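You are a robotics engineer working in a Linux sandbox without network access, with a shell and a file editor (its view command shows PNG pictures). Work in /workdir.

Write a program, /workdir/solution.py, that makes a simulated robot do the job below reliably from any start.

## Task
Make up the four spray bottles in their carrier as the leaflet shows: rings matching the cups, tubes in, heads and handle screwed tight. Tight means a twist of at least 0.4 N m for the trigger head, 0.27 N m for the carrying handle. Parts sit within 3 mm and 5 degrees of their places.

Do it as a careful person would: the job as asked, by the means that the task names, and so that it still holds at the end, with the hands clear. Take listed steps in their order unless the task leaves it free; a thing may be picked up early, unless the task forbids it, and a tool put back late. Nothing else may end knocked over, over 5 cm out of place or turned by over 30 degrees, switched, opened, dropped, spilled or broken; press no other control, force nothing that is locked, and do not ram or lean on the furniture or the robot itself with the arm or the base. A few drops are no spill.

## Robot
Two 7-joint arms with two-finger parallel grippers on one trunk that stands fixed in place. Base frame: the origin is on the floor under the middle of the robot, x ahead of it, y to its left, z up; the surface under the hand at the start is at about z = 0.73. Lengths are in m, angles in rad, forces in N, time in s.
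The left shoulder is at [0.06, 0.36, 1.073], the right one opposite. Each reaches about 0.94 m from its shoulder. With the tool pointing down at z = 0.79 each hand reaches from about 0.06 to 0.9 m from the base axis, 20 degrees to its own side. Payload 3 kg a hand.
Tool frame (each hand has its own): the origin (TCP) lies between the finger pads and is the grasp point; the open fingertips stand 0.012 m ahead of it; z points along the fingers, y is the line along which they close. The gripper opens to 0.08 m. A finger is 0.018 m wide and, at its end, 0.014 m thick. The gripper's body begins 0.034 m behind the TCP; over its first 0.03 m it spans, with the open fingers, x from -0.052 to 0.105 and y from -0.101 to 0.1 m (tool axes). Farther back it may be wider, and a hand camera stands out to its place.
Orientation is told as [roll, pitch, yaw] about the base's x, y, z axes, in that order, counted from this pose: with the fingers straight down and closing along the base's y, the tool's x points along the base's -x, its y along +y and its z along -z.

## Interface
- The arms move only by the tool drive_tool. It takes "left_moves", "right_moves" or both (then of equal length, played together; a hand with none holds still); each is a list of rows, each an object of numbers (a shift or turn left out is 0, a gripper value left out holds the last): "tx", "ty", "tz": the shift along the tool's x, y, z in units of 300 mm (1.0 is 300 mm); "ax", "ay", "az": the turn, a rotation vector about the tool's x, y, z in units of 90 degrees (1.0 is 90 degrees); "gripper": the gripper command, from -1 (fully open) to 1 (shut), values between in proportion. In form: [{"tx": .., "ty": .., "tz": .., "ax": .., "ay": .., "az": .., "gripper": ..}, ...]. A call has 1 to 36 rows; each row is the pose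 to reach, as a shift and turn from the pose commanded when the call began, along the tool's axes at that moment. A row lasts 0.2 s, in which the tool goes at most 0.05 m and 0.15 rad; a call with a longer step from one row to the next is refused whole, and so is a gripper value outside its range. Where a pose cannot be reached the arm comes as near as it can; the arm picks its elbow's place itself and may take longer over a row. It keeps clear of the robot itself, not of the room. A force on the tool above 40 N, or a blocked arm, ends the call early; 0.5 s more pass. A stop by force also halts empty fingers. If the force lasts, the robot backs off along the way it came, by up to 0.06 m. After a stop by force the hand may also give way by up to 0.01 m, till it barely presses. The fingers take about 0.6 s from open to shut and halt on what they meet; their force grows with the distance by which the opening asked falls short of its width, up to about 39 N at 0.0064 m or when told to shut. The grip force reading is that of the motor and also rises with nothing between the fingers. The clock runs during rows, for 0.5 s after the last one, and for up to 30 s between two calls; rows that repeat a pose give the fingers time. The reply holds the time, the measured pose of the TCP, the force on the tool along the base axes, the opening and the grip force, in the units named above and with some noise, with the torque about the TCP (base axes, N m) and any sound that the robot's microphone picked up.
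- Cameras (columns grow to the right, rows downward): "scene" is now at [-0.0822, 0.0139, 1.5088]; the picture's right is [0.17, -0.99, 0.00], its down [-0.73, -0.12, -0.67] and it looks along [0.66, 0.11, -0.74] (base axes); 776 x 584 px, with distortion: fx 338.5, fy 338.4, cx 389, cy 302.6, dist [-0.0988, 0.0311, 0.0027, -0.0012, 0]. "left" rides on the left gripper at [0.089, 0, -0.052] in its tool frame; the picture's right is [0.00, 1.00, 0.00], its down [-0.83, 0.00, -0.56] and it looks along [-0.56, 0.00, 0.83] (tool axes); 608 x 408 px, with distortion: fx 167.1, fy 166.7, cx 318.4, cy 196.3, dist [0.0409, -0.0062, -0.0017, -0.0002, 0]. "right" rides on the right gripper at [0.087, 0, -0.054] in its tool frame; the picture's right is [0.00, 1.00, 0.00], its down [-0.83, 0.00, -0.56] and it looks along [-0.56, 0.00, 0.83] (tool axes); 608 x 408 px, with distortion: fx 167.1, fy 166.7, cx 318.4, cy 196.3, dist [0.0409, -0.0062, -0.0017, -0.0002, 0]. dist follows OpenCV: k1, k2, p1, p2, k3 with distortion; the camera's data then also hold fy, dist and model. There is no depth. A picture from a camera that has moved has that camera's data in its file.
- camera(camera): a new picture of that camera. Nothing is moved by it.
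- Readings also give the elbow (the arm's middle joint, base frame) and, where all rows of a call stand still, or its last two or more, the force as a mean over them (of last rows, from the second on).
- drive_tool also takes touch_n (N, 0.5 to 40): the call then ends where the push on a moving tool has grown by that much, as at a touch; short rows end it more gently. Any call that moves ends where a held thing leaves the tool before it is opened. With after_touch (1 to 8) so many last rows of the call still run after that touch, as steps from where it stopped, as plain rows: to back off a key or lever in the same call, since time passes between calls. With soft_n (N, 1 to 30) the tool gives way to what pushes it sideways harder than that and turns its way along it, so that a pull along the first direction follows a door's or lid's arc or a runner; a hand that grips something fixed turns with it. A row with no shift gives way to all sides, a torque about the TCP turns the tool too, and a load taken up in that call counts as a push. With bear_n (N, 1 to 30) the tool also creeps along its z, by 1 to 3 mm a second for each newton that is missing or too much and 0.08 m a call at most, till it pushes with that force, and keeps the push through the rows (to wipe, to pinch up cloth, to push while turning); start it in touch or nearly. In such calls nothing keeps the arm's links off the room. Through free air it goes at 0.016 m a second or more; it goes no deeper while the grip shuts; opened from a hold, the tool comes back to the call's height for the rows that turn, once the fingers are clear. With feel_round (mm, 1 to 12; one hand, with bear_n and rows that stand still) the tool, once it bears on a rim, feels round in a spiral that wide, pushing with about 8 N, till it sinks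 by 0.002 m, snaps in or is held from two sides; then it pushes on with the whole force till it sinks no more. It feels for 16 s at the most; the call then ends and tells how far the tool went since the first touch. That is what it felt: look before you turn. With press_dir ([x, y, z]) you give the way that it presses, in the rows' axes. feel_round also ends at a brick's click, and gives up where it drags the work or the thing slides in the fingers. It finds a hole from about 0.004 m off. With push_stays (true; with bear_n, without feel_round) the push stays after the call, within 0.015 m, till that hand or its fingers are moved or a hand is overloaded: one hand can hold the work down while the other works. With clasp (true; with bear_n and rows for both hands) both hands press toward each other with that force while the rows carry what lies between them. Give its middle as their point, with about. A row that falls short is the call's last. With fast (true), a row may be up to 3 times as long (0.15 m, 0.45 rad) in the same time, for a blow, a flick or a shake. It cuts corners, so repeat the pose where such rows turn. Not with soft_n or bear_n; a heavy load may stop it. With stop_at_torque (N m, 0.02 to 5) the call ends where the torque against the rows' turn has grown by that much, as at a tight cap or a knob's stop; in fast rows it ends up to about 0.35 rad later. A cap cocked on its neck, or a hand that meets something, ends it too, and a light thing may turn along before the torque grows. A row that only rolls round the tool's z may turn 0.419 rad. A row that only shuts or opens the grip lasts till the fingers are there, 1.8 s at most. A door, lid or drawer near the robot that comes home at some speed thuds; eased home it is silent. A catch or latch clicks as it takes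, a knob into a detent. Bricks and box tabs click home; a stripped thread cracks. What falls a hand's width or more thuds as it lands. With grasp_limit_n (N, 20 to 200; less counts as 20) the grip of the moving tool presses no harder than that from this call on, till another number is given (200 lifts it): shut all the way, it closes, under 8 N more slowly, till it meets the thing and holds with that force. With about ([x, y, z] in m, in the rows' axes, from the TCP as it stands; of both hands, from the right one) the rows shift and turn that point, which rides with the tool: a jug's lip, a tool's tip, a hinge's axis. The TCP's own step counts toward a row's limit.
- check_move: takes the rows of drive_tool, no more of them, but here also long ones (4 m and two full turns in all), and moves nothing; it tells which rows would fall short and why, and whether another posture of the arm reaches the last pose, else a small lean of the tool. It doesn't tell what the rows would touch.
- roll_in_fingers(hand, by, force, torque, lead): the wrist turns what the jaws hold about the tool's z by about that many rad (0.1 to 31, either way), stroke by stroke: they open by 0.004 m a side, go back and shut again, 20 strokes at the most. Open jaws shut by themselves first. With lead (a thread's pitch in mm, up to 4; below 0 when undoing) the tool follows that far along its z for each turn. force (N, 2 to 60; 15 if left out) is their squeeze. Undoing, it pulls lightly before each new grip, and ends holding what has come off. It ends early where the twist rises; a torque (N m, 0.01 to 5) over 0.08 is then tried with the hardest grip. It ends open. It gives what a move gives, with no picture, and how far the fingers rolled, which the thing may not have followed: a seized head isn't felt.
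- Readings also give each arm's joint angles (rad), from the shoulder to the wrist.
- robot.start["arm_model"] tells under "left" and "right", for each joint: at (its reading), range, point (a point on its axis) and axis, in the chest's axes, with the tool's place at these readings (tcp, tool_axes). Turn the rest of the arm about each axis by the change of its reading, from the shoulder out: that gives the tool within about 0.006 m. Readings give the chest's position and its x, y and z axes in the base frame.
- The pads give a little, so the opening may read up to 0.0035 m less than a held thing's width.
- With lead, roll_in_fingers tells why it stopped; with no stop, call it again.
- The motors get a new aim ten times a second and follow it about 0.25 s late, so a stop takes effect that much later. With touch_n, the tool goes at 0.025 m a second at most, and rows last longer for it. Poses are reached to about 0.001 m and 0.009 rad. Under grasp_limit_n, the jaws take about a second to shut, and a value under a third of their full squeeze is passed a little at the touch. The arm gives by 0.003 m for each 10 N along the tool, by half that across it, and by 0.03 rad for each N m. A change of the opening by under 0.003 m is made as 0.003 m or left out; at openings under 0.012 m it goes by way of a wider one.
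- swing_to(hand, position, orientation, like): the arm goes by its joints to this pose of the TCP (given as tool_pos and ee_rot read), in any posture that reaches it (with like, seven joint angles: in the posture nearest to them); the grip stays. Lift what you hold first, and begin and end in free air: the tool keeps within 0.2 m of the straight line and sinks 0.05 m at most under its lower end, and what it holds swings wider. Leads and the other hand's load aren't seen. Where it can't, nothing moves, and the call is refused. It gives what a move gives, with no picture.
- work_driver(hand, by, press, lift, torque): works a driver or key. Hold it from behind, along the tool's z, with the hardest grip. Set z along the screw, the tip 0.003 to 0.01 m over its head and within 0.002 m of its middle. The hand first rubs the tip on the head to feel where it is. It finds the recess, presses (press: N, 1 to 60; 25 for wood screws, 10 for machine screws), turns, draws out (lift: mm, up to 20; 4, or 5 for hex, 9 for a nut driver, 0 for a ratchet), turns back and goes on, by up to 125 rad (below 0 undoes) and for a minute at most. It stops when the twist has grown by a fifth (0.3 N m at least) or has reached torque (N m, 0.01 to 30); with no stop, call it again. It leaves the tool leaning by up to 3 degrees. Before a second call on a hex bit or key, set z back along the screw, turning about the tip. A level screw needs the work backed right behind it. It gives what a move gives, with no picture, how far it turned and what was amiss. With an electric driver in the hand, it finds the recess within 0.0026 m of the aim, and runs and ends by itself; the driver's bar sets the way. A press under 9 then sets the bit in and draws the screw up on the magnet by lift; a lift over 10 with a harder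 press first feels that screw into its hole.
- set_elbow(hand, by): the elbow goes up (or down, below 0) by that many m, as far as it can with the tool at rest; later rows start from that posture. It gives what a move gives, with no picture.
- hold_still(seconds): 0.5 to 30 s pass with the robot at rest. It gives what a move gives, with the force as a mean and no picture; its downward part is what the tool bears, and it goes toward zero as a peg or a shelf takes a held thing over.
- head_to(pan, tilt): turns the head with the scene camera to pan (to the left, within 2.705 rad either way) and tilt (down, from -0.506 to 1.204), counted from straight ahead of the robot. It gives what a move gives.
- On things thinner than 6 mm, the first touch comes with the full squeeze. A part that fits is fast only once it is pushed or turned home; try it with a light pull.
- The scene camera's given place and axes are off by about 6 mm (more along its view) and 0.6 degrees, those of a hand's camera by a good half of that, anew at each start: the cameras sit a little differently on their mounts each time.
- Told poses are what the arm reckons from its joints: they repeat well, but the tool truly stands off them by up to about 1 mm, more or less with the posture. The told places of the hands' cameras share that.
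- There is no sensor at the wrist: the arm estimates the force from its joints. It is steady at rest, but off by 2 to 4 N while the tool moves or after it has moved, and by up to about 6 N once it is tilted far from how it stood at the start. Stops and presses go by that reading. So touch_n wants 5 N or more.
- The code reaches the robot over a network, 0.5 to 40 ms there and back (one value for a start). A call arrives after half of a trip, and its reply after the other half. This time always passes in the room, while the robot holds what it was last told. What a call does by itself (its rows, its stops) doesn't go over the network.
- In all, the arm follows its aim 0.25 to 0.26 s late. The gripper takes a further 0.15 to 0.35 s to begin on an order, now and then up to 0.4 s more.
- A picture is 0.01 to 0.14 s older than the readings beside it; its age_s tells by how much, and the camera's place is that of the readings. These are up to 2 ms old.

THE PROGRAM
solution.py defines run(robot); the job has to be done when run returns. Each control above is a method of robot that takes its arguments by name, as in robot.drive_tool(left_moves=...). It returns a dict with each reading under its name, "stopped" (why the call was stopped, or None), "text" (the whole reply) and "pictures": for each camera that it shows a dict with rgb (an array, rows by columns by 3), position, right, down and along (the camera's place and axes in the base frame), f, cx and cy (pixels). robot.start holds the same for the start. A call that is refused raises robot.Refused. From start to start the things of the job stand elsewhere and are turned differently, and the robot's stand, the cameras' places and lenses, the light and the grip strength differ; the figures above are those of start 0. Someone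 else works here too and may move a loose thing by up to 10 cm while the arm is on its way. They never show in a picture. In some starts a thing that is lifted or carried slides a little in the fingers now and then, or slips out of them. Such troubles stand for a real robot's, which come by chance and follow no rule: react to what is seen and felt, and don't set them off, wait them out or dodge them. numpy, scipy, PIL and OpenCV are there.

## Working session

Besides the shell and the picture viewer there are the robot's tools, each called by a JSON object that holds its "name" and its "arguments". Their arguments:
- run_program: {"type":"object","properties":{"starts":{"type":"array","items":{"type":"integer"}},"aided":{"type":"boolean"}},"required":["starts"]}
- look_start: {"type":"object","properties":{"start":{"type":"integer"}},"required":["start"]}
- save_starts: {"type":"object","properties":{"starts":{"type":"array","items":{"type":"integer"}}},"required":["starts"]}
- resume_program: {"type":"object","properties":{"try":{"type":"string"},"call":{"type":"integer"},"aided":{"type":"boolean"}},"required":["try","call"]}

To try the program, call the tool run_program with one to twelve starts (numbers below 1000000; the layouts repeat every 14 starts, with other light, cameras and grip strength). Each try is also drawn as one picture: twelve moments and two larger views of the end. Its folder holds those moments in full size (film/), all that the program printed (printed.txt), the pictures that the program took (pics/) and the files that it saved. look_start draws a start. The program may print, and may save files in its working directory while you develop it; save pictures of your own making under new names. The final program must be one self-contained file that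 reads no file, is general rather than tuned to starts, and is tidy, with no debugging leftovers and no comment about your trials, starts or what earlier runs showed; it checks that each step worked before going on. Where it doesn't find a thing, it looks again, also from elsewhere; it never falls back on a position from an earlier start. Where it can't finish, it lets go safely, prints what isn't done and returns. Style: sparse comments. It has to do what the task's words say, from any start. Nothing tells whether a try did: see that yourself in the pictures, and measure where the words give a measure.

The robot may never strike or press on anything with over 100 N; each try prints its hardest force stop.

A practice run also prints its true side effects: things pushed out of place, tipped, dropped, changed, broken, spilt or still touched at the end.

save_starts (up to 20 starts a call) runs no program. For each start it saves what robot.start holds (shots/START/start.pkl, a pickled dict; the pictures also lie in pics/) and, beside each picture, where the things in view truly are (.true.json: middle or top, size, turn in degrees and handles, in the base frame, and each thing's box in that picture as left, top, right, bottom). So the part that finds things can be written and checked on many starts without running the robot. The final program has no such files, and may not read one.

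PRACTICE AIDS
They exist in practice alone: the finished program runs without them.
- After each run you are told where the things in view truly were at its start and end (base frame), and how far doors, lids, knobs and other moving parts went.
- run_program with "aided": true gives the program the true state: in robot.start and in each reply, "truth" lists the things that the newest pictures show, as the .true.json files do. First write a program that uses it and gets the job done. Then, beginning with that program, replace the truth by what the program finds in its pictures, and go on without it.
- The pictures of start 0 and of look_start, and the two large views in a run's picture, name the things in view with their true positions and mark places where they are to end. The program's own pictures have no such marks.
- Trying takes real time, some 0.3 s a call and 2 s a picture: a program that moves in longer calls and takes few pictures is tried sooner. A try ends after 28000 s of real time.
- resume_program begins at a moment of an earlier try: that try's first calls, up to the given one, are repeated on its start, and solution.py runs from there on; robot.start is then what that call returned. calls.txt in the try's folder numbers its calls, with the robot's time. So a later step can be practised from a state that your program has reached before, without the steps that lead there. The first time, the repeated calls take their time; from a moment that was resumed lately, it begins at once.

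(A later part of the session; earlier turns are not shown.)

```bash
cd /workdir/dev; cat p7_rig.py
```

```text
class Trouble(Exception):
    """Something went otherwise than planned."""


def eye_at(eye, yaw, pitch=0):
    R = rot(Z * yaw * DEG) @ rot(Y * pitch * DEG) @ DOWN
    return Pose(eye - R @ LENS.p, R)


def creep(start, goal, step):
    n = int(norm(goal.p - start.p) / step) + 1
    return [start.toward(goal, (i + 1) / n) for i in range(n)]


def arc(pose, axis, start, end, step=.13, pitch=0.0):
    """Poses turned about the upright through axis, following a thread of that pitch."""
    return [pose.turned(Z * a, axis).shifted(Z * pitch * (a - start) / (2 * np.pi))
            for a in np.linspace(start, end, int(abs(end - start) / step) + 2)[1:]]


SET = [(HANDLE, 1), (TUBE, 4), (HEAD, 4)] + [(ring, 1) for ring in RINGS.values()] + [(BOTTLE, 4)]
OUTLOOKS = {'left': [(-.15, .22), (.05, .28), (0, .5)], 'right': [(-.15, -.03), (-.15, -.3), (.02, -.28)]}


class Rig:
    """Both hands and the cameras, with what is known of the place."""

    def __init__(self, robot):
        self.link = Link(robot)
        self.hands = [Hand(self.link, side) for side in SIDES]
        self.world, self.mount, self.cast, self.first, self.wary = None, np.zeros(6), np.ones(3), None, True

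    def other(self, hand):
        return self.hands[hand is self.hands[0]]

    def room(self, hand, work=(), but=()):
        other = self.other(hand)
        return Room(self.world, work, but, arm_things(other, other.pose, other.joints, other.gap))

    def check(self, hand, stopped=None):
        """Raises Trouble if the held part is gone or the move was stopped."""
        if hand.load and (hand.gap < hand.taken.grip.width - .004 or 'left the tool' in hand.link.reading['text']):
            log('SLIP', hand.load.kind.name, hand.pose.p, hand.gap, stopped)
            name, hand.load = hand.load.kind.name, None
            raise Trouble(f'the {name} slipped out of the fingers')
        if stopped:
            raise Trouble(f'the {hand.side} hand was stopped: {stopped}')

    def line(self, hand, goal, within=.0015, pace=.5, **options):
        self.check(hand, hand.line(goal, within, pace, **options))

    def follow(self, hand, steps, gap):
        """Drives along a route, slowly where it is narrow or bends."""
        path, _, rooms = zip(*steps)
        ways = unit(np.diff([pose.p for pose in path], axis=0))
        bends = np.r_[1, np.sum(ways[1:] * ways[:-1], 1), 1] < .7
        pace = np.clip(np.array(rooms) / .03, .3, .75 if hand.load else 1) * np.where(bends, .6, 1)
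        self.check(hand, hand.drive(eased(path, np.minimum(pace[1:], pace[:-1])), gap))

    def travel(self, hand, goal, seed, gap=None, alone=True, drift=.25):
        """Takes the hand to a pose, in a posture within drift of one near seed, clear of all that is known."""
        if alone:
            self.park(self.other(hand))
        room, q = self.room(hand), hand.chain.solve([goal], seed)[0][0]
        body = pieces(hand.gap, hand.load.kind, hand.hold) if hand.load else pieces(max(hand.gap, gap or 0))
        floor = BOARD_Z + .19 if not hand.load and norm(flat(goal.p - hand.pose.p)) > .04 else 0
        for number, steps in enumerate(routes(hand, room, body, (hand.pose, hand.joints), (goal, q), floor)):
            stops = steps and swings(hand, room, body, steps, drift)
            log('route', number, steps and len(steps), stops)
            if stops is not None and hand.reaches([step[0] for step in steps[1:]]):
                for first, last in zip([0] + stops, stops + [len(steps) - 1]):
                    if last > first:
                        self.follow(hand, steps[first:last + 1], gap)
                    if stops and stops[0] == last:
                        self.check(hand, hand.swing(steps[stops.pop(0)][1]))
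                log('arrived', hand.joints, q)
                return hand.off(goal) > .004 and self.line(hand, goal)
        hand.shunned.append(goal)
        raise Trouble(f'the {hand.side} hand finds no way')

    def park(self, hand):
        if hand.off(hand.rest) > .02:
            self.travel(hand, hand.rest, hand.rest_joints, alone=False, drift=.7)

    def look(self, hand):
        return self.world.prepare(hand.look())

    def scene(self):
        return View(self.link.picture('scene'), self.mount, cast=self.cast)

    def look_at(self, hand, point, height, back=.12, yaw=0):
        """A view down on the point, or None if the hand can't get there."""
        options = [(turn, pitch, nearer) for turn in (0, 30, -30, 60, -60) for pitch in (10, -5, -20) for nearer in (0, .08, .16)]
        poses = [eye_at(point + Z * height - heading((yaw + turn) * DEG) * (back + nearer), yaw + turn, pitch) for turn, pitch, nearer in options]
        costs = [(abs(turn) + abs(pitch - 10)) * DEG / 2 + 4 * nearer for turn, pitch, nearer in options]
        for _, i, q in cheapest(hand, Room(self.world), poses, costs, lambda i: [(poses[i], pieces(WIDEST + .02))], count=2):
            try:
                self.travel(hand, poses[i], q, WIDEST, drift=.7)
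                return self.look(hand)
            except Trouble:
                pass

    def find_bearings(self):
        """Finds the carrier and the leaflet, and how the cameras sit on their mounts."""
        for hand in self.hands:
            hand.line(Pose(level(hand.pose.p, max(1.15, hand.pose.p[2])), DOWN), .01, gap=WIDEST)
            hand.line(hand.rest, .01)
            hand.swing(hand.rest_joints)
        for pan, down in ((0, .85), (.25, .8), (-.25, .8), (0, 1.0)):
            self.link.call('head_to', pan=pan, tilt=down)
            scene = self.scene()
            self.world = find_carrier(scene)
            if self.world:
                break
        else:
            raise Trouble('the carrier is not to be seen')
        world, stations, views = self.world, [], []
        self.cast = world.cast(scene)
        scene.balance(self.cast)
        for hand in self.hands:
            middle, shots = world.station.p, []
            above = hand.nearer(Pose(level(middle - .05 * X, 1.1), DOWN))
            self.line(hand, above, .01, 1)
            for eye, yaw in (((-.03, -.08, .26), 70), ((-.03, .08, .26), -70), ((-.08, 0, .25), 0)):
                self.line(hand, hand.nearer(eye_at(middle + eye, yaw)), .01, 1)
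                shots.insert(0, hand.look())
            hand.cast = world.cast(shots[0])
            for view in shots:
                view.balance(hand.cast)
            hand.mount, world.station, agreement = calibrate_hand(world, shots, hand.pose, hand.gap)
            log('calibrated', hand.side, hand.mount, world.station.p, agreement)
            if agreement < .4:
                raise Trouble('the cups are not where they seemed to be')
            stations, views = stations + [world.station], views + shots
            self.line(hand, above, .01, 1)
            self.line(hand, hand.rest, .01, 1)
        world.station = stations[0].toward(stations[1], .5)
        world.station.p[2] = BOARD_Z
        self.mount = calibrate_scene(world, scene)
        world.leaflet = find_leaflet(world, [scene] + views)
        world.parts = [Part(kind, world.station * Pose(place), 'home') for kind, place in HOMES]

    def look_round(self, height, yaw):
        views = []
        for hand in self.hands:
            views += [self.look_at(hand, self.world.station([x, y, 0]), height, yaw=yaw) for x, y in OUTLOOKS[hand.side]]
            self.park(hand)
        return [self.world.prepare(self.scene())] + [view for view in views if view]

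    def stands_at(self, kind, pose, state, views):
        """The part of that kind that is seen standing there, or None."""
        turns = all_round(UPRIGHT, 1 if kind.round else 4 if kind is HANDLE else 12, np.pi if kind is HANDLE else 2 * np.pi)
        found, agreement = max((verify(self.world, Part(kind, pose * Pose(R=R), state), views, .003) for R in turns), key=lambda found: found[1])
        log('stands', kind.name, state, found.p - pose.p, agreement)
        if agreement > (.46 if state == 'fitted' and kind is not BOTTLE else .36) and norm(found.p - pose.p) < .007:
            return Part(kind, found, state)

    def compared(self, views):
        """Those views that have their like in the first survey, told what is new since."""
        earlier, then = self.first
        moved = [part.thing for some, others in ((then, self.world.parts), (self.world.parts, then)) for part in some
                 if not any(part.kind is other.kind and part.kind.distance(part.pose, other.pose) < .004 for other in others)]
        pairs = [(view, before) for view in views for before in earlier if norm(view.pose(.1 * Z) - before.pose(.1 * Z)) < .01]
        for view, before in pairs:
            view.compare(before, moved)
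        return [view for view, _ in pairs]

    def find_loose(self, views, state):
        world, search = self.world, None
        for kind, count in SET:
            while world.count(kind) < count:
                search = search or Search(world, views)
                part, score, agreement = search.best(kind, state)
                log('found', kind.name, state, part.middle, part.pose.z, score, agreement)
                if score < .42 or agreement < (.42 if state == 'loose' else .5):
                    break
                world.parts.append(part)
                search.cover(*part.thing)

    def keep_fitted(self, views):
        """Forgets all parts but the fitted ones, and of these the top ones that are neither seen nor screwed on."""
        fitted, kept = [part for part in self.world.parts if part.state == 'fitted'], []
        while fitted:
            part = fitted.pop()
            self.world.parts = fitted + kept
            covered = any(norm(flat(other.pose.p - part.pose.p)) < .012 for other in kept)
            seen = not covered and self.stands_at(part.kind, part.pose, 'fitted', views)
            if seen and not part.kind.round:
                part.pose = seen.pose
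            if seen or covered or part.done:
                kept.insert(0, part)
        self.world.parts = kept

    def survey(self, open_seats=list):
        """Finds the parts anew; open_seats() lists (kind, pose) where one may have come to sit."""
        world, views = self.world, []
        for height, yaw in ((.36, 0), (.34, 35), (.34, -35)):
            views += self.look_round(height, yaw)
            self.keep_fitted(views)
            places = [(kind, pose, 'fitted') for kind, pose in open_seats()] + [(kind, world.station * Pose(place), 'home') for kind, place in HOMES]
            for kind, pose, state in places:
                if world.count(kind) < dict(SET)[kind] and not world.fitted(kind, pose.p):
                    world.parts += filter(None, [self.stands_at(kind, pose, state, views)])
            self.find_loose(views, 'loose')
            if self.first:
                self.find_loose(self.compared(views), 'stray')
            if all(world.count(kind) == count for kind, count in SET):
                break
        self.first = self.first or (views[:7], [copy(part) for part in world.parts])

    def confirm(self, hand, part):
        """Looks at a part from where the hand is and corrects its pose; at a first try, also sees that its neighbours are still there."""
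        world, view = self.world, self.look(hand)
        pose, agreement = verify(world, part, [view], .004, .03, (10, 7, 5, 3, 2, 1.5))
        log('confirm', part.kind.name, pose(part.kind.middle), pose(part.kind.middle) - part.middle, rotvec(pose.R @ part.pose.R.T) / DEG, agreement)
        if agreement < .34 or part.state == 'fitted' and norm(pose.p - part.pose.p) > .007:
            if not part.done:
                world.parts.remove(part)
            raise Trouble(f'the {part.kind.name} is not where it should be')
        on_stud = part.kind is HANDLE and part.state == 'fitted'
        part.pose = Pose(level(world.station.p, pose.p[2]), align(pose.z, Z) @ pose.R) if on_stud else pose
        for other in world.parts if self.wary else ():
            if other.state == 'loose' and other is not part and is_gone(world, other, view):
                raise Trouble(f'a {other.kind.name} has been moved')
        return view

    def close_on(self, pick, look=True, alone=True):
        """Brings the fingers round a part and shuts them."""
        hand, part, grip = pick.hand, pick.part, pick.grip

        def give_up(why):
            hand.shunned.append(pick.tool)
            raise Trouble(why)

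        self.travel(hand, backed(pick.tool, grip.stand_off), pick.q, grip.opening, alone=alone)
        if look:
            before = pick.tool
            self.confirm(hand, part)
            if norm(pick.tool.p - before.p) > .005:
                self.line(hand, backed(pick.tool, grip.stand_off))
                self.confirm(hand, part)
            least = room_along(hand, Room(self.world, [part.thing]), approach(pick.tool, grip, 0), pick.q)
            log('room', least, hand.joints, pick.q)
            if least < -.002 * self.world.care:
                give_up(f'the {part.kind.name} lies otherwise than it seemed')
        if abs(hand.gap - grip.opening) > .003:
            hand.grip(grip.opening)
        self.line(hand, backed(pick.tool, min(.03, grip.stand_off)), .001)
        hand.taken = pick
        stopped = hand.line(pick.tool, .001, .12, touch_n=8)
        log('at grip', part.kind.name, hand.pose.p - pick.tool.p, stopped)
        if stopped and hand.off(pick.tool) > .003:
            give_up(f'the fingers met something on their way to the {part.kind.name}')
        gap = hand.grip(0)
        log('gap', gap, grip.width)
        if abs(gap - grip.width) > .003:
            give_up(f'the fingers did not close on the {part.kind.name} as expected')

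    def pick_up(self, pick):
        hand, part = pick.hand, pick.part
        self.close_on(pick)
        self.world.parts.remove(part)
        hand.load, hand.hold = part, pick.grip.pose.inv()
        self.line(hand, hand.pose.shifted(Z * lift_of(part)), .005, .3)

    def release(self, hand, by=None):
        """Opens the fingers, and backs them out the way they came."""
        grip, hand.taken, hand.load = hand.taken.grip, None, None
        hand.grip(grip.opening)
        self.line(hand, backed(hand.pose, by or grip.stand_off), .005, .3)

    def hover(self, hand, seat):
        """Carries the held part to where the camera sees both it and the seat; gives the tool's pose for the seat."""
        for care in (self.world.care, .4):
            self.world.care = care
            plan = plan_place(hand, hand.load.kind, hand.hold, hand.taken.grip.opening, seat, self.room(hand, seat.work))
            if plan:
                self.travel(hand, backed(plan[1].shifted(Z * seat.hover), LOOK_BACK), plan[2])
                return plan[1]
        hand.shunned.append(hand.taken.tool)
        raise Trouble(f'the {hand.load.kind.name} can not be put in place as it is held')

    def sight(self, hand, seat, tool):
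        """Sees how the part lies in the fingers and where the seat is; gives the tool's pose that brings them together."""
        view, kind, shift = self.look(hand), hand.load.kind, 0 * X
        hold, agreement = refine_hold(view, hand.pose, kind, hand.hold)
        log('hold', kind.name, (hold.p - hand.hold.p), rotvec(hold.R @ hand.hold.R.T) / DEG, agreement)
        if agreement > .35:
            hand.hold = hold
        if seat.marks:
            others = [part.thing for part in self.world.parts if part.kind is not BOTTLE and all(part.pose is not pose for pose, _ in seat.marks)]
            shift, agreement = refine_marks(view, seat.marks, others + [(hand.pose * hand.hold, kind.solids)])
            log('marks', shift, agreement)
        R = tool.R @ hand.hold.R
        return Pose(seat.pose.p + flat(shift) * (agreement > .3), align(R[:, 2], seat.pose.z) @ R) * hand.hold.inv()

    def line_up(self, hand, seat):
        """Brings the held part over the seat by sight; gives the tool's pose for the seat."""
        for _ in range(3):
            planned = self.hover(hand, seat)
            tool = self.sight(hand, seat, planned)
            if norm(tool.p - planned.p) < .006 and norm(rotvec(tool.R @ planned.R.T)) < 4 * DEG:
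                break
        self.line(hand, tool.shifted(Z * seat.hover), .005, .3)
        return tool

    def lower(self, hand, depth):
        """Lowers the held part till it touches, and lets go."""
        hand.drive(creep(hand.pose, hand.pose.shifted(-Z * depth), .003), touch_n=6)
        hand.load.pose, hand.load.state = hand.pose * hand.hold, 'loose'
        self.world.parts.append(hand.load)
        self.release(hand)

    def lay_down(self, hand, seat):
        part = hand.load
        self.line_up(hand, seat)
        self.lower(hand, seat.hover + .004)
        part.pose = seat.pose

    def insert(self, hand, seat, tool):
        """Lowers the held part into the seat by touch; tells whether it went all the way."""
        start = tool.shifted(Z * (seat.entry + .004))
        self.line(hand, start, .0006, .3)
        entered, nearly = tool.shifted(Z * (seat.entry - .004)), tool.shifted(Z * min(.004, seat.entry - .004))
        rows = creep(start, entered, .002) + creep(entered, nearly, .005) + creep(nearly, tool.shifted(-Z * (seat.slack + .004)), .0015)
        touched = hand.drive(rows, touch_n=7)
        left = hand.pose.p[2] - tool.p[2]
        log('insert', left, hand.pose.p - tool.p, hand.read('ft_force'), touched)
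        self.check(hand)
        if touched and -seat.slack < left < .0045:
            return True
        self.line(hand, Pose(level(hand.pose.p, start.p[2]), hand.pose.R), .005, .3)
        if not touched and hand.load.kind is not HANDLE:
            raise Trouble(f'the {hand.load.kind.name} meets nothing at its place')
        return False

    def put(self, hand, seat):
        """Sets the held part on the seat, looking again and feeling round where it doesn't go in; keeps hold of it."""
        for reach, count in ((0, 0), (.0016, 6), (.003, 9)):
            tool = self.line_up(hand, seat)
            for offset in [0 * X, *circle(reach, 0, count)]:
                if self.insert(hand, seat, tool.shifted(offset)):
                    part, pose, hand.load = hand.load, hand.pose * hand.hold, None
                    part.pose, part.state = Pose(level(pose.p, seat.pose.p[2]), align(pose.z, Z) @ pose.R), 'fitted'
                    self.world.parts.append(part)
                    return part
            self.line(hand, tool.shifted(Z * seat.hover), .005, .3)
        hand.shunned += [hand.taken.tool, tool]
        raise Trouble(f'the {hand.load.kind.name} does not go into its place')

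    def clear_hands(self):
        """Lays down or lets go of whatever the hands have, a held part where it came from if it can."""
        for hand in self.hands:
            if hand.load:
                try:
                    self.lay_down(hand, Seat(hand.load.pose, lift_of(hand.load) - .012, [(self.world.station, RACK)], False))
                except Trouble:
                    if hand.load:
                        self.lower(hand, hand.pose.p[2] - BOARD_Z)
            if hand.taken:
                self.release(hand)
```

```bash
cd /workdir/dev; sed -n 1,330p p8_job.py
```

```text
HEAD_PITCH, HANDLE_PITCH = .003, .00125
HEAD_TWIST, HANDLE_TWIST = .8, .62


class Job(Rig):
    """The leaflet's steps."""

    def layers(self, i):
        return BOTTLE, RINGS[self.world.colours[i]], TUBE, HEAD

    def part(self, kind, i):
        """The part of that kind that is fitted at cup i, or None."""
        return self.world.fitted(kind, self.world.station(0 * X if kind is HANDLE else CUP_PLACES[i]))

    def seat(self, kind, i):
        world = self.world
        if kind is BOTTLE:
            pose, entry, marks = world.cups()[i][0], CUP_HEIGHT, world.cups()
        elif kind is HANDLE:
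            pose, entry, marks = world.station * Pose(Z * .035), .012, world.cups()
        else:
            bottle, ring, tube_ = (self.part(below, i) for below in self.layers(i)[:3])
            height, entry = {TUBE: (.012, .139), HEAD: (.144, .023)}.get(kind, (.1205, .031))
            middle = tube_.pose(.14 * Z) if tube_ else bottle.pose.p
            pose = Pose(level(middle, bottle.pose.p[2] + height), world.station.R)
            marks = [ring.thing if ring else (bottle.pose, plain(BOTTLE)[1:])] + ([(tube_.pose, plain(TUBE)[2:])] if tube_ else [])
        return Seat(pose, entry, world.under(Part(kind, pose)), marks=marks, slack=.0025 if kind is HANDLE else .006)

    def open_seats(self):
        """Where a part could sit next, as (kind, pose)."""
        kinds = [next((kind for kind in self.layers(i) if not self.part(kind, i)), HANDLE) for i in range(4)]
        return [(kind, self.seat(kind, i).pose) for i, kind in enumerate(kinds)]

    def due(self):
        """The steps that remain, in the leaflet's order, each as its name, its method, the kind of part and the cup."""
        steps, after = [], {HEAD: (self.run_down, self.tighten, self.aim_nozzle), HANDLE: (self.screw_handle,)}
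        order = [(BOTTLE, i) for i in (1, 0, 3, 2)] + [(self.layers(i)[n], i) for n in (1, 2, 3) for i in range(4)] + [(HANDLE, 0)]
        for kind, i in order:
            part, where = self.part(kind, i), '' if kind is HANDLE else f' at the {self.world.colours[i]} cup'
            methods = [self.fit] * (not part) + [step for step in after.get(kind, ()) if not part or step.__name__ not in part.done]
            steps += [(f'{step.__name__.replace("_", " ")}: {kind.name}{where}', step, kind, i) for step in methods]
        return steps

    def work(self):
        """Takes the steps in turn; after any trouble it frees the hands and looks over the desk anew."""
        failures, unsure = {}, False
        while self.due():
            name, step, kind, i = self.due()[0]
            self.wary, self.world.care = name not in failures, 1.0
            try:
                if unsure:
                    self.clear_hands()
                    self.survey(self.open_seats)
                    unsure = False
                    continue
                self.take(step, kind, i)
                for hand in self.hands:
                    hand.shunned.clear()
            except (Trouble, self.link.robot.Refused) as trouble:
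                print(f'{name}: {trouble}')
                failures[name], unsure = failures.get(name, 0) + 1, True
                if failures[name] > 7:
                    return

    def take(self, step, kind, i):
        if step == self.fit:
            return self.fit(kind, i)
        part = self.part(kind, i)
        step(part)
        part.done.add(step.__name__)

    def shift(self, parts, seat):
        """Lays one of the parts where it can be taken to the seat from; tells whether there was a way."""
        plan = next(filter(None, (plan_shift(self.world, self.hands, part, seat) for part in parts)), None)
        if plan:
            log('shift', plan[0].part.kind.name, plan[1].pose.p)
            self.pick_up(plan[0])
            self.lay_down(plan[0].hand, plan[1])
        return bool(plan)

    def choose_pick(self, parts, seat):
        """A pick that takes one of the parts to the seat, a stray one first; if need be, one is laid elsewhere before, or the handle is."""
        groups = [[part] for part in parts if part.state == 'stray'] + [parts]
        for group, care in product(groups, (1.0, .4)):
            self.world.care = care
            pick = plan_transfer(self.world, self.hands, group, seat)
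            pick = pick or self.shift(group, seat) and plan_transfer(self.world, self.hands, group, seat)
            if pick:
                return pick
        standing = [part for part in self.world.parts if part.kind is HANDLE and part.state == 'home' and part not in parts
                    and any(norm(flat(part.middle - other.middle)) < .35 for other in parts)]
        if self.shift(standing, self.seat(HANDLE, 0)):
            return self.choose_pick(parts, seat)
        raise Trouble('no hand can take one')

    def fit(self, kind, i):
        parts, seat = [part for part in self.world.parts if part.kind is kind and part.state != 'fitted'], self.seat(kind, i)
        if not parts:
            raise Trouble('none is to be seen')
        pick = self.choose_pick(parts, seat)
        log('pick', kind.name, pick.hand.side, pick.part.middle, pick.grip.lean, pick.grip.width, pick.cost, self.world.care)
        self.pick_up(pick)
        part = self.put(pick.hand, seat)
        self.release(pick.hand)
        view = self.confirm(pick.hand, part)
        if kind is TUBE:
            ring = self.part(self.layers(i)[1], i)
            ring.pose = verify(self.world, ring, [view], .002, .03)[0]

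    def grip_to_turn(self, part, grips, worth):
        """Grips a standing part in the way whose sweep is worth most; gives the hand and its least and greatest turn."""
        part.pose = Pose(part.pose.p, align(part.pose.z, Z) @ part.pose.R)
        options = [(pick, min(steps) * SWEEP, max(steps) * SWEEP) for hand in self.hands
                   for pick, steps in plan_turns(self.world, hand, part, grips)]
        if not options:
            raise Trouble(f'no hand can turn the {part.kind.name}')
        pick, low, high = max(options, key=lambda o: worth(o[1], o[2]) - .5 * o[0].cost)
        log('turn grip', pick.hand.side, pick.grip.lean, low / DEG, high / DEG)
        self.close_on(pick)
        return pick.hand, low, high

    def note_turn(self, hand, part):
        """Notes where the hand has turned a part to."""
        pose = hand.pose * hand.taken.grip.pose.inv()
        part.pose = Pose(level(part.pose.p, pose.p[2]), align(pose.z, Z) @ pose.R)

    def run_down(self, head):
        """Screws a head down: pressed, the bottle stands still; eased, it turns back with the head."""
        hand, low, high = self.grip_to_turn(head, FLATS, lambda low, high: min(high - low, 4))
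        start, axis, at, turned, sunk = hand.pose, head.pose.p, 0, 0, 0
        depth = 0 if head.done else .005
        head.done.add('started')
        while turned < 830 * DEG or (sunk < depth and turned < 1700 * DEG):
            eased_, pressed = start.shifted(Z * (.001 - sunk)), start.shifted(-Z * (.005 + sunk))
            rows = arc(eased_, axis, at, at) * 2 + arc(eased_, axis, at, high) + arc(eased_, axis, high, high)
            rows += arc(pressed, axis, high, high) * 2 + arc(pressed, axis, high, low, pitch=HEAD_PITCH)
            self.check(hand, hand.drive(rows, loaded=True))
            at, turned, sunk = low, turned + high - low, start.p[2] - hand.pose.p[2]
            log('stroke', turned / DEG, sunk, hand.read('ft_force'), hand.read('torque'), hand.gap)
        hand.drive([start.turned(Z * at, axis).shifted(-Z * sunk)] * 2, loaded=True)
        self.note_turn(hand, head)
        head.pose.p[2] = self.world.fitted(BOTTLE, head.pose.p).pose.p[2] + .138
        self.release(hand)
        if sunk < depth - .001:
            head.done.clear()
            raise Trouble('the head does not screw down')

    def turn_head(self, head, yaw):
        """Turns a head to that bearing; its bottle goes along."""
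        for _ in range(8):
            turn = wrap(yaw - bearing(head.pose.R[:, 0]))
            if abs(turn) < 3 * DEG:
                return
            ways = lambda low, high: [(abs(way - np.clip(way, low, high)), np.clip(way, low, high)) for way in (turn, turn - np.sign(turn) * 2 * np.pi)]
            hand, low, high = self.grip_to_turn(head, FLATS, lambda low, high: -4 * min(ways(low, high))[0])
            turn = wrap(yaw - bearing(head.pose.R[:, 0]))
            rows = arc(hand.pose.shifted(Z * .001), head.pose.p, 0, min(ways(low, high))[1])
            self.check(hand, hand.drive(rows[:1] + rows + [rows[-1]] + [rows[-1].shifted(-Z * .001)]))
            self.note_turn(hand, head)
            self.release(hand)
        raise Trouble('the head can not be turned that far')

    def tighten(self, head):
        """One hand holds the bottle while the other twists the head."""
        holder, twister = next(plan_tightening(self.world, self.hands, self.world.fitted(BOTTLE, head.pose.p), head), (None, None))
        if not holder:
            raise Trouble('the hands can not both get at the bottle')
        log('tighten', holder.hand.side, holder.grip.lean, bearing(-holder.tool.z) / DEG, bearing(twister.part.pose.R[:, 0]) / DEG, twister.grip.lean)
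        self.turn_head(head, bearing(twister.part.pose.R[:, 0]))
        twister.part, hand = head, twister.hand
        self.close_on(holder, look=False)
        self.close_on(twister, alone=False)
        start = hand.pose
        for _ in range(8):
            if self.twist_head(hand, start, head.pose.p):
                self.note_turn(hand, head)
                self.release(hand)
                self.park(hand)
                return self.release(holder.hand)
            holder.hand.grip(holder.grip.opening)
            self.check(hand, hand.drive(eased([hand.aim, start], .5), loaded=True))
            holder.hand.grip(0)
        head.done.discard('run_down')
        raise Trouble('the head does not come tight')

    def twist_head(self, hand, start, axis):
        """One short stroke, by small steps once the twist rises; tells whether both hands then feel the head tight."""
        zero, twists = self.link.twists(), []
        hand.drive(arc(start, axis, 0, -TWIST, 2 * DEG), loaded=True, stop_at_torque=.6)
        at = min(rotvec(hand.aim.R @ start.R.T)[2], -DEG)
        while True:
            felt = {side: twist - zero[side] for side, twist in self.link.twists().items()}
            twists.append((felt[hand.side] - felt[self.other(hand).side]) / 2)
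            log('twist', at / DEG, twists[-1], felt)
            tight = sum(twists[-2:]) > 2 * HEAD_TWIST or twists[-1] > 1.3 * HEAD_TWIST
            if tight or at < -TWIST + DEG and (twists[-1] < HEAD_TWIST or at < -TWIST - 4 * DEG):
                return tight
            self.check(hand, hand.drive(arc(start, axis, at, at - 3 * DEG, 2 * DEG), loaded=True))
            at -= 3 * DEG

    def aim_nozzle(self, head):
        """Points the nozzle sideways away from the carrier, as far as the hands can."""
        station = self.world.station
        try:
            self.turn_head(head, bearing(station.R[:, 1] * station.inv()(head.pose.p)[1]))
        except Trouble as trouble:
            print('the nozzle stays as it is:', trouble)
            self.clear_hands()

    def screw_handle(self, handle):
        """Turns the handle, half a turn or so a grip; the carrier's nest holds against it."""
        for _ in range(20):
            hand, low, _ = self.grip_to_turn(handle, BAR_GRIPS, lambda low, high: -low)
            handle.done.add('started')
            tight = self.turn_till_tight(hand, handle.pose.p, low)
            self.note_turn(hand, handle)
            self.release(hand)
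            if tight:
                return
        raise Trouble('the handle does not come tight')

    def turn_till_tight(self, hand, axis, end):
        """Turns clockwise, at most to the angle end; where the twist seems to rise, goes on by small steps and reads it at rest."""
        start, zero, at, twists = hand.pose.shifted(-Z * .002), self.link.twists()[hand.side], 0, []
        hand.drive([start] * 2)
        while at > end + DEG:
            slowly = twists and (len(twists) < 3 or np.mean(twists[-3:]) > .22)
            to, before = max(end, at - 2 * DEG) if slowly else end, hand.aim
            rows = arc(start.shifted(Z * HANDLE_PITCH * at / (2 * np.pi)), axis, at, to, .06, HANDLE_PITCH)
            stopped = hand.drive(rows, loaded=True, **({} if slowly else {'stop_at_torque': .4}))
            self.check(hand, stopped and 'torque' not in stopped and stopped)
            at -= (.2 - rotvec(hand.aim.R @ before.R.T)[2]) % (2 * np.pi) - .2
            twists = (twists if slowly else []) + [self.link.twists()[hand.side] - zero]
            log('handle', at / DEG, hand.pose.p, hand.read('ft_force'), zero, twists[-1], hand.gap, stopped and 'stop')
            if sum(twists[-2:]) > 2 * HANDLE_TWIST:
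                return True
        return False


def run(robot):
    job, left = Job(robot), ['everything']
    try:
        job.find_bearings()
        job.survey()
        job.work()
        left = [step[0] for step in job.due()]
    except (Trouble, robot.Refused) as trouble:
        print('stopping:', trouble)
    try:
        job.clear_hands()
        for hand in job.hands:
            job.park(hand)
    except (Trouble, robot.Refused) as trouble:
        print('the hands are not clear:', trouble)
    print('not done: ' + '; '.join(left) if left else 'done')
```

```bash
cd /workdir/dev; sed -n '331,$p' p8_job.py
```

```text
(no output)
```

```bash
cd /workdir/dev; cat z7.py; cat mk.sh; cat rec.py; cat lg.sh
```

```text
"""single recoveries after a drop"""
from sim import *
import warnings; warnings.simplefilter('ignore')
def upto(job,kind,i):
    w=job.world
    for name,step,k,j in job.due():
        if step!=job.fit: continue
        if k is kind and j==i: break
        cand=[p for p in w.parts if p.kind is k and p.state!='fitted']; part=cand[job.rng.integers(len(cand))]
        seat=job.seat(k,j); w.parts.remove(part); part.pose,part.state=seat.pose,'fitted'; w.parts.append(part)
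        if k is HEAD: part.pose=Pose(seat.pose.p-Z*.006,rot(Z*(90 if j%2==0 else -90)*DEG)); part.done={'run_down','tighten','aim_nozzle'}
def case(seed,which):
    rng=np.random.default_rng(seed); n=[0,1,2,3,4,5,6,8,9,10,11,12,13][rng.integers(13)]; job=Sim(n); job.rng=rng; job.audit=False
    job.world=w=layout(n); w.prepare=lambda v:v
    for h in job.hands: job.link.robot.q[h.side]=h.rest_joints.copy()
    job.link.reading=job.link.robot.reading()
    i=rng.integers(4); kind={'b':BOTTLE,'r':RINGS[w.colours[i]],'t':TUBE,'h':HEAD,'g':HANDLE}[which]; i=0 if kind is HANDLE else i
    upto(job,kind,i); cand=[p for p in w.parts if p.kind is kind and p.state!='fitted']; part=cand[rng.integers(len(cand))]
    seat=job.seat(kind,i); at=part.middle+rng.random()**2*(seat.pose.p-part.middle)
    part.pose=drop(w,part,at,rng,True,.12 if kind is BOTTLE else .08); part.state='loose'
    w.parts=[p for p in w.parts if p is part or p not in cand or True]
    others=[p for p in cand if p is not part]
    if kind in (BOTTLE,HEAD,TUBE): w.parts=[p for p in w.parts if p not in others]
    return job,kind,i,part,n
if __name__=='__main__':
  VERB[0]=int(os.environ.get('V',0))
  for which in sys.argv[1]:
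    ok=0; seeds=eval(sys.argv[2]); t=time.time(); shifts=0
    for seed in seeds:
        job,kind,i,part,n=case(seed,which); where=job.world.station.inv()(part.middle).round(2)[:2],part.pose.z.round(1)[:2]; t0=job.link.robot.t
        try:
            job.fit(kind,i)
            for h in job.hands: job.park(h)
            ok+=1
        except Trouble as e: builtins.print('  ',which,seed,'L',n,'cup',i,*where,str(e)[:60],flush=True)
    builtins.print(which,ok,'of',len(seeds),'%.0fs'%(time.time()-t),flush=True)
#!/bin/bash
cd /workdir/dev; cat p[0-9]*_*.py rec.py "$@" > ../solution.py


import pickle, time, os, traceback
np.set_printoptions(precision=4, suppress=True, linewidth=250)
CALLS = [0]; T0 = time.time(); LINK = []; TAG = ['']; KEEP = True
KINDS = {k.name: k for k, _ in SET}
def log(*a):
    f = lambda x: round(float(x), 4) if isinstance(x, (float, np.floating)) else {k: f(v) for k, v in x.items()} if isinstance(x, dict) else x[:130] if isinstance(x, str) else x
    print(f'[{CALLS[0]} p{NPIC[0]} t{LINK[0].reading["t"]:.0f}]', *map(f, a), flush=True, file=LOG)
NPIC = [0]; LOG = open('log.txt', 'a'); _print = print
def print(*a, **k):
    if 'file' in k: return _print(*a, **k)
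    log('!!', *[str(x) for x in a]); _print(*[str(x)[:130] for x in a])
class Counting:
    def __init__(s, r): s.r = r; s.start = r.start; s.Refused = r.Refused
    def __getattr__(s, n):
        def call(**k):
            CALLS[0] += 1
            return getattr(s.r, n)(**k)
        return call
def _rec(self, camera):
    r = self.robot.camera(camera=camera); pic = dict(r['pictures'][camera]); rd = self.reading
    pic.update(cam=camera, truth=r.get('truth'), tag=TAG[0], t=rd['t'], reading={k: v for k, v in rd.items() if k not in ('pictures', 'arm_model', 'text', 'truth')})
    if camera != 'scene':
        pic['pose'] = (np.array(rd[camera + '_tool_pos']), Rotation.from_euler('xyz', rd[camera + '_ee_rot']).as_matrix() @ DOWN); pic['gap'] = rd[camera + '_finger_gap']
    pic['state'] = state(JOB[0])
    if KEEP: pickle.dump(pic, open('shots.pkl', 'ab'))
    NPIC[0] += 1
    return pic
Link.picture = _rec
JOB = []
def state(job):
    w = job.world
    if not w: return None
    P = lambda p: (p.p.copy(), p.R.copy())
    return dict(call=CALLS[0], station=P(w.station), colours=w.colours, leaflet=[P(p) for p, _ in w.leaflet], parts=[(p.kind.name, P(p.pose), p.state) for p in w.parts],
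                done=[set(p.done) for p in w.parts], scene=(job.mount, job.cast),
                hands=[(h.mount, h.cast, h.load and h.load.kind.name, h.hold and P(h.hold)) for h in job.hands])
def restore(job, s, shots):
    w = job.world = World(Pose(*s['station']), s['colours'])
    w.leaflet = [(Pose(*p), m) for p, m in zip(s['leaflet'], (LEAFLET, LEAFLET_FOOT))]
    w.parts = [Part(KINDS[k], Pose(*p), st) for k, p, st in s['parts']]
    for p, d in zip(w.parts, s['done']): p.done = d
    job.mount, job.cast = s['scene']
    for h, v in zip(job.hands, s['hands']): h.mount, h.cast = v[:2]
    if len(shots) > 14:
        mk = lambda p: View(p, job.mount, cast=job.cast) if p['cam'] == 'scene' else View(p, s['hands'][p['cam'] == 'right'][0], cast=s['hands'][p['cam'] == 'right'][1])
        job.first = [mk(p) for p in shots[7:14]], [Part(KINDS[k], Pose(*p), st) for k, p, st in shots[14]['state']['parts']]
        for p in shots[:15]: pickle.dump(p, open('shots.pkl', 'ab'))
        NPIC[0] = 15
_init = Job.__init__
def _jinit(self, robot):
    _init(self, robot); JOB[:] = [self]; LINK[:] = [self.link]
Job.__init__ = _jinit
_take = Job.take; STEP = [0]
class Enough(BaseException): pass
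def _p(self, step, kind, i):
    TAG[0] = f'{step.__name__} {kind.name} {i}'
    log('=== step', STEP[0], TAG[0], 'cpu %.0f wall %.0f' % (time.process_time(), time.time() - T0))
    pickle.dump((STEP[0], state(self), self.link.robot.start['arm_model']), open('states.pkl', 'ab')); STEP[0] += 1
    if STEP[0] > LAST: raise Enough
    return _take(self, step, kind, i)
Job.take = _p
_run = run; RESUME = None; LAST = 999
def run(robot):
    import warnings; warnings.simplefilter('ignore')
    if RESUME:
        import glob
        d = glob.glob(f'/workdir/runs/{RESUME[0]}*')[0]; f = open(d + '/states.pkl', 'rb'); g = open(d + '/shots.pkl', 'rb')
        while True:
            n, s, model = pickle.load(f)
            if n == RESUME[1]: break
        shots = [pickle.load(g) for _ in range(15)]
        robot.start.setdefault('arm_model', model)
        STEP[0] = n; CALLS[0] = s['call']
        Job.find_bearings = lambda self: restore(self, s, shots)
        _survey = Job.survey
        def first(self): Job.survey = _survey
        Job.survey = first
    try: _run(Counting(robot))
    except Enough: pass
    log('end', 'cpu %.0f wall %.0f' % (time.process_time(), time.time() - T0))

#!/bin/bash
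# lg.sh run_start [from-pattern] [lines] [width]
grep -v "\] home\|\] stands\|\] found\|\] track\|\] arrived\|\] elbow\|\] at grip.*None" /workdir/runs/$1/log.txt | sed -n "/${2:-.}/,\$p" | head -${3:-40} | sed 's/stopped in row \([0-9]*\) ([a-z]* hand): the force on the tool changed.*/touch \1/; s/  */ /g; s/\(room [-0-9.]*\).*/\1/; s/\([ []-\?\)0\./\1./g; s/^.[0-9]* //' | cut -c1-${4:-150}
```

```bash
cd /workdir/dev; cat sim.py; cat things.txt | head -60
```

```text
"""kinematic stand-in: runs the real Job with perception stubbed"""
from dv import *
import builtins
W=pickle.load(open('/workdir/dev/worlds.pkl','rb'))
VERB=[0]; CUR=[None]
def log(*a):
    if VERB[0]: builtins.print('   [t%.0f]'%CUR[0].link.robot.t,*[round(float(x),4) if isinstance(x,(float,np.floating)) else x for x in a],flush=True)
import dv; dv.log=log; dv.verify=lambda w,part,*a:(part.pose,1)
NOTES=[]
def note(*a):
    s='t%.0f '%CUR[0].link.robot.t+' '.join(str(x) for x in a); NOTES.append(s)
    if VERB[0]: builtins.print('!!',s,flush=True)
dv.print=note
class Fake:
    class Refused(Exception): pass
    def __init__(s,n):
        s.start=pickle.load(open(f'/workdir/shots/{n%14}/start.pkl','rb')); st=s.start
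        s.ch={k:Chain(st['arm_model'][k],Pose(st['chest position'],np.transpose(st['chest axes']))) for k in SIDES}
        s.q={k:np.array(st[k+'_joint angles'],float) for k in SIDES}; s.gap=dict.fromkeys(SIDES,.08); s.t=0; s.tw=0; s.worst=(1,)
        s.start=dict(st,**s.reading())
    def fk(s,k):
        p,R,_,_=s.ch[k].forward(s.q[k][None]); return Pose(p[0],R[0])
    def reading(s,stopped=None,text=''):
        r=dict(t=s.t,stopped=stopped,text=text)
        for k in SIDES:
            P=s.fk(k); both=all(g<.06 for g in s.gap.values())
            r.update({k+'_tool_pos':P.p,k+'_ee_rot':Rotation.from_matrix(P.R@DOWN.T).as_euler('xyz'),k+'_joint angles':s.q[k].copy(),k+'_finger_gap':s.gap[k],k+'_ft_force':np.zeros(3),
                      k+'_torque':vec(0,0,(1 if s.gap[k]<.03 else -1)*1.2*(both and s.tw<-.7))})
        return r
    def poses(s,k,rows):
        P=s.fk(k); return [P*Pose(vec(r['tx'],r['ty'],r['tz'])*.3,rot(vec(r['ax'],r['ay'],r['az'])*np.pi/2)) for r in rows]
    def drive_tool(s,left_moves=None,right_moves=None,touch_n=None,**o):
        k='left' if left_moves else 'right'; rows=left_moves or right_moves; job=CUR[0]; hand=job.hands[k=='right']
        ps=s.poses(k,rows); prev=s.fk(k)
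        if len(rows)>36: raise s.Refused('rows')
        for a,b in zip([prev]+ps,ps):
            w=rotvec(a.R.T@b.R); roll=norm(w[:2])<1e-3 and norm(a.p-b.p)<1e-4
            if norm(a.p-b.p)>.0505 or norm(w)>(.42 if roll else .152): raise s.Refused('step %.3f %.3f'%(norm(a.p-b.p),norm(w)))
            s.t+=max(.2,norm(a.p-b.p)/.025 if touch_n else 0)
            if all(g<.06 for g in s.gap.values()) and job.hands[0].taken and job.hands[1].taken: s.tw+=rotvec(b.R@a.R.T)[2]
        qs=s.ch[k].track(ps,s.q[k]); s.q[k]=qs[-1]; s.t+=.7
        if job.world and job.audit:
            room=Room(job.world); care,job.world.care=job.world.care,0
            c=min(room.clearance(p,(),s.ch[k],q) for p,q in list(zip(ps,qs))[::2]); job.world.care=care
            s.worst=min(s.worst,(round(c,4),k,job.tag))
        if 'gripper' in rows[-1]:
            g=(1-rows[-1]['gripper'])/2*.08; s.t+=.7*(len(rows)==1)
            s.gap[k]=max(g,hand.taken.grip.width) if hand.taken else g
        short=norm(s.fk(k).p-ps[-1].p)>.004
        if short: note('SHORT',k,ps[-1].p,qs[-1].round(2))
        return s.reading(None,'out of reach' if short else '')
    def check_move(s,left_moves=None,right_moves=None):
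        k='left' if left_moves else 'right'; ps=s.poses(k,left_moves or right_moves); s.t+=.1
        qs=s.ch[k].track(ps,s.q[k]); p=s.ch[k].forward(qs)[0]
        return dict(text='short' if max(norm(a-b.p) for a,b in zip(p,ps))>.004 else 'fine')
    def swing_to(s,hand,like,position,orientation):
        P=Pose(position,Rotation.from_euler('xyz',orientation).as_matrix()@DOWN); q=s.ch[hand].track([P]*3,np.array(like))[-1]
        s.q[hand]=q; s.t+=1.4; return s.reading()
    def hold_still(s,seconds): s.t+=seconds; return s.reading()
    def head_to(s,**k): s.t+=1; return s.reading()
def drop(world,part,at,rng,lying=True,reach=.06):
    room=Room(world,but=[part]); kind=part.kind
    for i in range(400):
        rests=[r for r in kind.rests if (r.z[2]<.7)==lying] or kind.rests
        p=at+rng.normal(0,reach*(.3+i/200),3); p[2]=0; pose=rests[rng.integers(len(rests))].shifted(p); sk=pose(kind.skin)
        g=world.ground(sk,.002)
        if np.ptp(g)>0 or not within(world.station.inv()(sk),DESK,-.004).all(): continue
        pose=pose.shifted(Z*g[0])
        if room.tree.query(pose(kind.skin))[0].min()>.006 and min(s.distance(P.inv()(pose(kind.skin[::7]))).min() for P,ss in world.things([part]) for s in ss)>.002: return pose
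def layout(n):
    st,lf,ps=W[n%14 if n%14 in W else 8]; rng=np.random.default_rng(n)
    w=World(Pose(*st),['blue','green','red','yellow'])
    w.leaflet=[(Pose(*lf[0]),LEAFLET),(Pose(*lf[1]),LEAFLET_FOOT)]
    w.parts=[Part(KINDS[k],Pose(p,R),s) for k,p,R,s in ps]
    if n%14 not in W or n>=14:
        m=rng.choice(list(W)); S=Pose(*W[m][0]); own=w.station if n%14 in W else w.station.shifted([.05,.05,0])
        w.leaflet=[((own*w.station.inv())*p,x) for p,x in w.leaflet]; w.station=own
        w.parts=[Part(KINDS[k],own*S.inv()*Pose(p,R),s) for k,p,R,s in W[m][2]]
        w.leaflet=[(own*S.inv()*Pose(*p),x) for p,x in zip(W[m][1],(LEAFLET,LEAFLET_FOOT))]
        for p in w.parts:
            if p.state=='loose' and n>=14: p.pose=drop(w,p,p.middle,rng,not p.upright,.04) or p.pose
    return w
class Sim(Job):
    audit=True; tag=''; slips=0; LAST=999
    def __init__(s,n,slips=0):
        CUR[0]=s; NOTES.clear(); super().__init__(Fake(n)); s.n=n; s.rng=np.random.default_rng(n+1000); s.slips=slips; s.lost=[]; s.total=0; s.times=[]
    def find_bearings(s):
        for hand in s.hands:
            hand.line(Pose(level(hand.pose.p, max(1.15, hand.pose.p[2])), DOWN), .01, gap=WIDEST); hand.line(hand.rest, .01); hand.swing(hand.rest_joints)
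        s.world=layout(s.n); s.world.prepare=lambda v:v; s.tag='bearings'
        for hand in s.hands:
            middle=s.world.station.p; above = hand.nearer(Pose(level(middle - .05 * X, 1.1), DOWN)); s.line(hand, above, .01, 1)
            for eye, yaw in (((-.03, -.08, .26), 70), ((-.03, .08, .26), -70), ((-.08, 0, .25), 0)):
                s.line(hand, hand.nearer(eye_at(middle + eye, yaw)), .01, 1)
            s.line(hand, above, .01, 1); s.line(hand, hand.rest, .01, 1)
    def look(s,hand): return 1
    def scene(s): return 1
    def survey(s,seats=list):
        keep=list(s.world.parts)
        if not s.first: s.world.parts=[p for p in keep if p.state=='home']
        v=s.look_round(.36,0); s.first=1
        if len(v)<7: note('views',len(v))
        s.world.parts=keep+s.lost; s.lost=[]
    def confirm(s,hand,part): pass
    def pick_up(s,pick):
        super().pick_up(pick); hand=pick.hand
        if s.rng.random()<s.slips:
            part=hand.load; part.pose=drop(s.world,part,part.middle,s.rng); part.state='loose'; s.lost.append(part); s.link.robot.gap[hand.side]=0; hand.taken,t=None,hand.taken; hand.grip(0); hand.taken=t
            note('drop',part.kind.name,s.world.station.inv()(part.middle).round(2),part.pose.z.round(1)); s.check(hand)
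    def sight(s,hand,seat,tool): return tool
    def insert(s,hand,seat,tool):
        s.line(hand,tool.shifted(Z*(seat.entry+.004)),.0006,.3); hand.drive(creep(hand.pose,tool,.004),touch_n=7); return True
    def turn_till_tight(s,hand,axis,end):
        end=max(end,-1425*DEG-s.total); hand.drive(arc(hand.pose,axis,0,end,.06)); s.total+=end; return s.total<-1424*DEG
    def take(s,step,kind,i):
        s.tag=f'{step.__name__} {kind.name} {i}'; log('===',s.tag); t=s.link.robot.t; s.link.robot.tw=0
        if len(s.times)>=s.LAST: raise Enough
        try: super().take(step,kind,i)
        finally: s.times.append((s.tag,s.link.robot.t-t))
class Enough(BaseException): pass
def go(n,slips=0,last=999):
    t=time.time(); job=Sim(n,slips); job.LAST=last; dv.Job=lambda robot: job
    try: run(job.link.robot)
    except Enough: pass
    by={}
    for tag,d in job.times: k=tag.split()[0]; by[k]=by.get(k,0)+round(d)
    builtins.print(f'L{n} t{job.link.robot.t:.0f} cpu{time.time()-t:.0f} worst{job.link.robot.worst}',by); 
    for x in NOTES: x.endswith(' done') or builtins.print('     ',x[:170])
    sys.stdout.flush(); return job
if __name__=='__main__':
    import warnings; warnings.simplefilter('ignore')
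    VERB[0]=int(os.environ.get('V',0))
    for n in sys.argv[1].split(','): go(int(n),float(os.environ.get('SLIP',0)),int(os.environ.get('LAST',999)))
--- 0
   blue neck ring [0.501, 0.149, 0.747] [0.042, 0.042, 0.013] -127.0 0 {}
   clear bottle [0.422, 0.209, 0.816] [0.054, 0.054, 0.15] 177.0 0 {}
   clear bottle [0.498, 0.268, 0.816] [0.054, 0.054, 0.15] 179.0 0 {}
   clear bottle [0.71, 0.24, 0.816] [0.054, 0.054, 0.15] -90.0 0 {}
   clear bottle [0.869, 0.319, 0.756] [0.054, 0.054, 0.15] -97.0 90 {}
   dip tube [0.729, -0.252, 0.818] [0.023, 0.023, 0.154] -90.0 1 {}
   dip tube [0.73, -0.308, 0.818] [0.023, 0.023, 0.154] -90.0 0 {}
   dip tube [0.73, -0.197, 0.818] [0.023, 0.023, 0.154] -90.0 0 {}
   dip tube [0.731, -0.143, 0.818] [0.023, 0.023, 0.154] -90.0 1 {}
   green neck ring [0.612, 0.324, 0.747] [0.042, 0.042, 0.013] -129.0 0 {}
   red neck ring [0.423, 0.433, 0.747] [0.042, 0.042, 0.013] 9.0 0 {}
   trigger head [0.426, -0.205, 0.753] [0.079, 0.032, 0.06] 106.0 96 {}
   trigger head [0.44, -0.088, 0.754] [0.079, 0.032, 0.06] 53.0 99 {}
   trigger head [0.525, -0.088, 0.754] [0.079, 0.032, 0.06] 158.0 99 {}
   trigger head [0.539, -0.265, 0.754] [0.079, 0.032, 0.06] 69.0 99 {}
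   yellow neck ring [0.449, 0.359, 0.747] [0.042, 0.042, 0.013] 85.0 0 {}
--- 1
   blue neck ring [0.486, 0.301, 0.747] [0.042, 0.042, 0.013] 41.0 0 {}
   clear bottle [0.44, 0.414, 0.816] [0.054, 0.054, 0.15] 85.0 0 {}
   clear bottle [0.562, 0.35, 0.816] [0.054, 0.054, 0.15] -83.0 0 {}
   clear bottle [0.723, 0.197, 0.816] [0.054, 0.054, 0.15] 59.0 0 {}
   clear bottle [0.739, 0.379, 0.816] [0.054, 0.054, 0.15] -169.0 0 {}
   dip tube [0.729, -0.251, 0.818] [0.023, 0.023, 0.154] -90.0 1 {}
   dip tube [0.73, -0.307, 0.818] [0.023, 0.023, 0.154] -90.0 0 {}
   dip tube [0.73, -0.197, 0.818] [0.023, 0.023, 0.154] -90.0 0 {}
   dip tube [0.731, -0.143, 0.818] [0.023, 0.023, 0.154] -90.0 1 {}
   green neck ring [0.598, 0.233, 0.747] [0.042, 0.042, 0.013] 32.0 0 {}
   red neck ring [0.425, 0.107, 0.747] [0.042, 0.042, 0.013] -72.0 0 {}
   trigger head [0.498, -0.379, 0.75] [0.079, 0.032, 0.06] 72.0 97 {}
   trigger head [0.501, -0.055, 0.754] [0.079, 0.032, 0.06] -7.0 99 {}
   trigger head [0.513, -0.122, 0.754] [0.079, 0.032, 0.06] -7.0 99 {}
   trigger head [0.612, -0.097, 0.754] [0.079, 0.032, 0.06] -79.0 99 {}
   yellow neck ring [0.547, 0.458, 0.747] [0.042, 0.042, 0.013] 74.0 0 {}
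--- 2
   blue neck ring [0.49, 0.492, 0.745] [0.042, 0.042, 0.013] -96.0 26 {}
   clear bottle [0.483, 0.228, 0.816] [0.054, 0.054, 0.15] -105.0 0 {}
   clear bottle [0.583, 0.333, 0.816] [0.054, 0.054, 0.15] -54.0 0 {}
   clear bottle [0.641, 0.21, 0.816] [0.054, 0.054, 0.15] -105.0 0 {}
   clear bottle [0.829, 0.426, 0.757] [0.054, 0.054, 0.15] -84.0 90 {}
   dip tube [0.679, -0.252, 0.818] [0.023, 0.023, 0.154] -90.0 1 {}
   dip tube [0.68, -0.308, 0.818] [0.023, 0.023, 0.154] -90.0 0 {}
   dip tube [0.68, -0.197, 0.818] [0.023, 0.023, 0.154] -90.0 0 {}
   dip tube [0.681, -0.143, 0.818] [0.023, 0.023, 0.154] -90.0 1 {}
   green neck ring [0.359, 0.404, 0.744] [0.042, 0.042, 0.013] 5.0 22 {}
   red neck ring [0.415, 0.514, 0.736] [0.042, 0.042, 0.013] 67.0 0 {}
   trigger head [0.455, 0.035, 0.754] [0.079, 0.032, 0.06] -3.0 92 {}
   trigger head [0.489, -0.262, 0.754] [0.079, 0.032, 0.06] 112.0 99 {}
   trigger head [0.539, -0.398, 0.746] [0.079, 0.032, 0.06] -66.0 97 {}
   trigger head [0.547, -0.099, 0.754] [0.079, 0.032, 0.06] -36.0 99 {}
   yellow neck ring [0.364, 0.273, 0.745] [0.042, 0.042, 0.013] -99.0 27 {}
--- 3
   blue neck ring [0.512, 0.237, 0.744] [0.042, 0.042, 0.013] 27.0 24 {}
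   clear bottle [0.523, 0.058, 0.816] [0.054, 0.054, 0.15] -59.0 0 {}
   clear bottle [0.763, 0.281, 0.816] [0.054, 0.054, 0.15] 81.0 0 {}
   clear bottle [0.824, 0.1, 0.816] [0.054, 0.054, 0.15] -123.0 0 {}
   clear bottle [0.906, 0.245, 0.805] [0.054, 0.054, 0.15] 5.0 0 {}
   dip tube [0.83, -0.408, 0.818] [0.023, 0.023, 0.154] -90.0 0 {}
   dip tube [0.83, -0.352, 0.818] [0.023, 0.023, 0.154] -90.0 0 {}
   dip tube [0.83, -0.297, 0.818] [0.023, 0.023, 0.154] -90.0 0 {}
```

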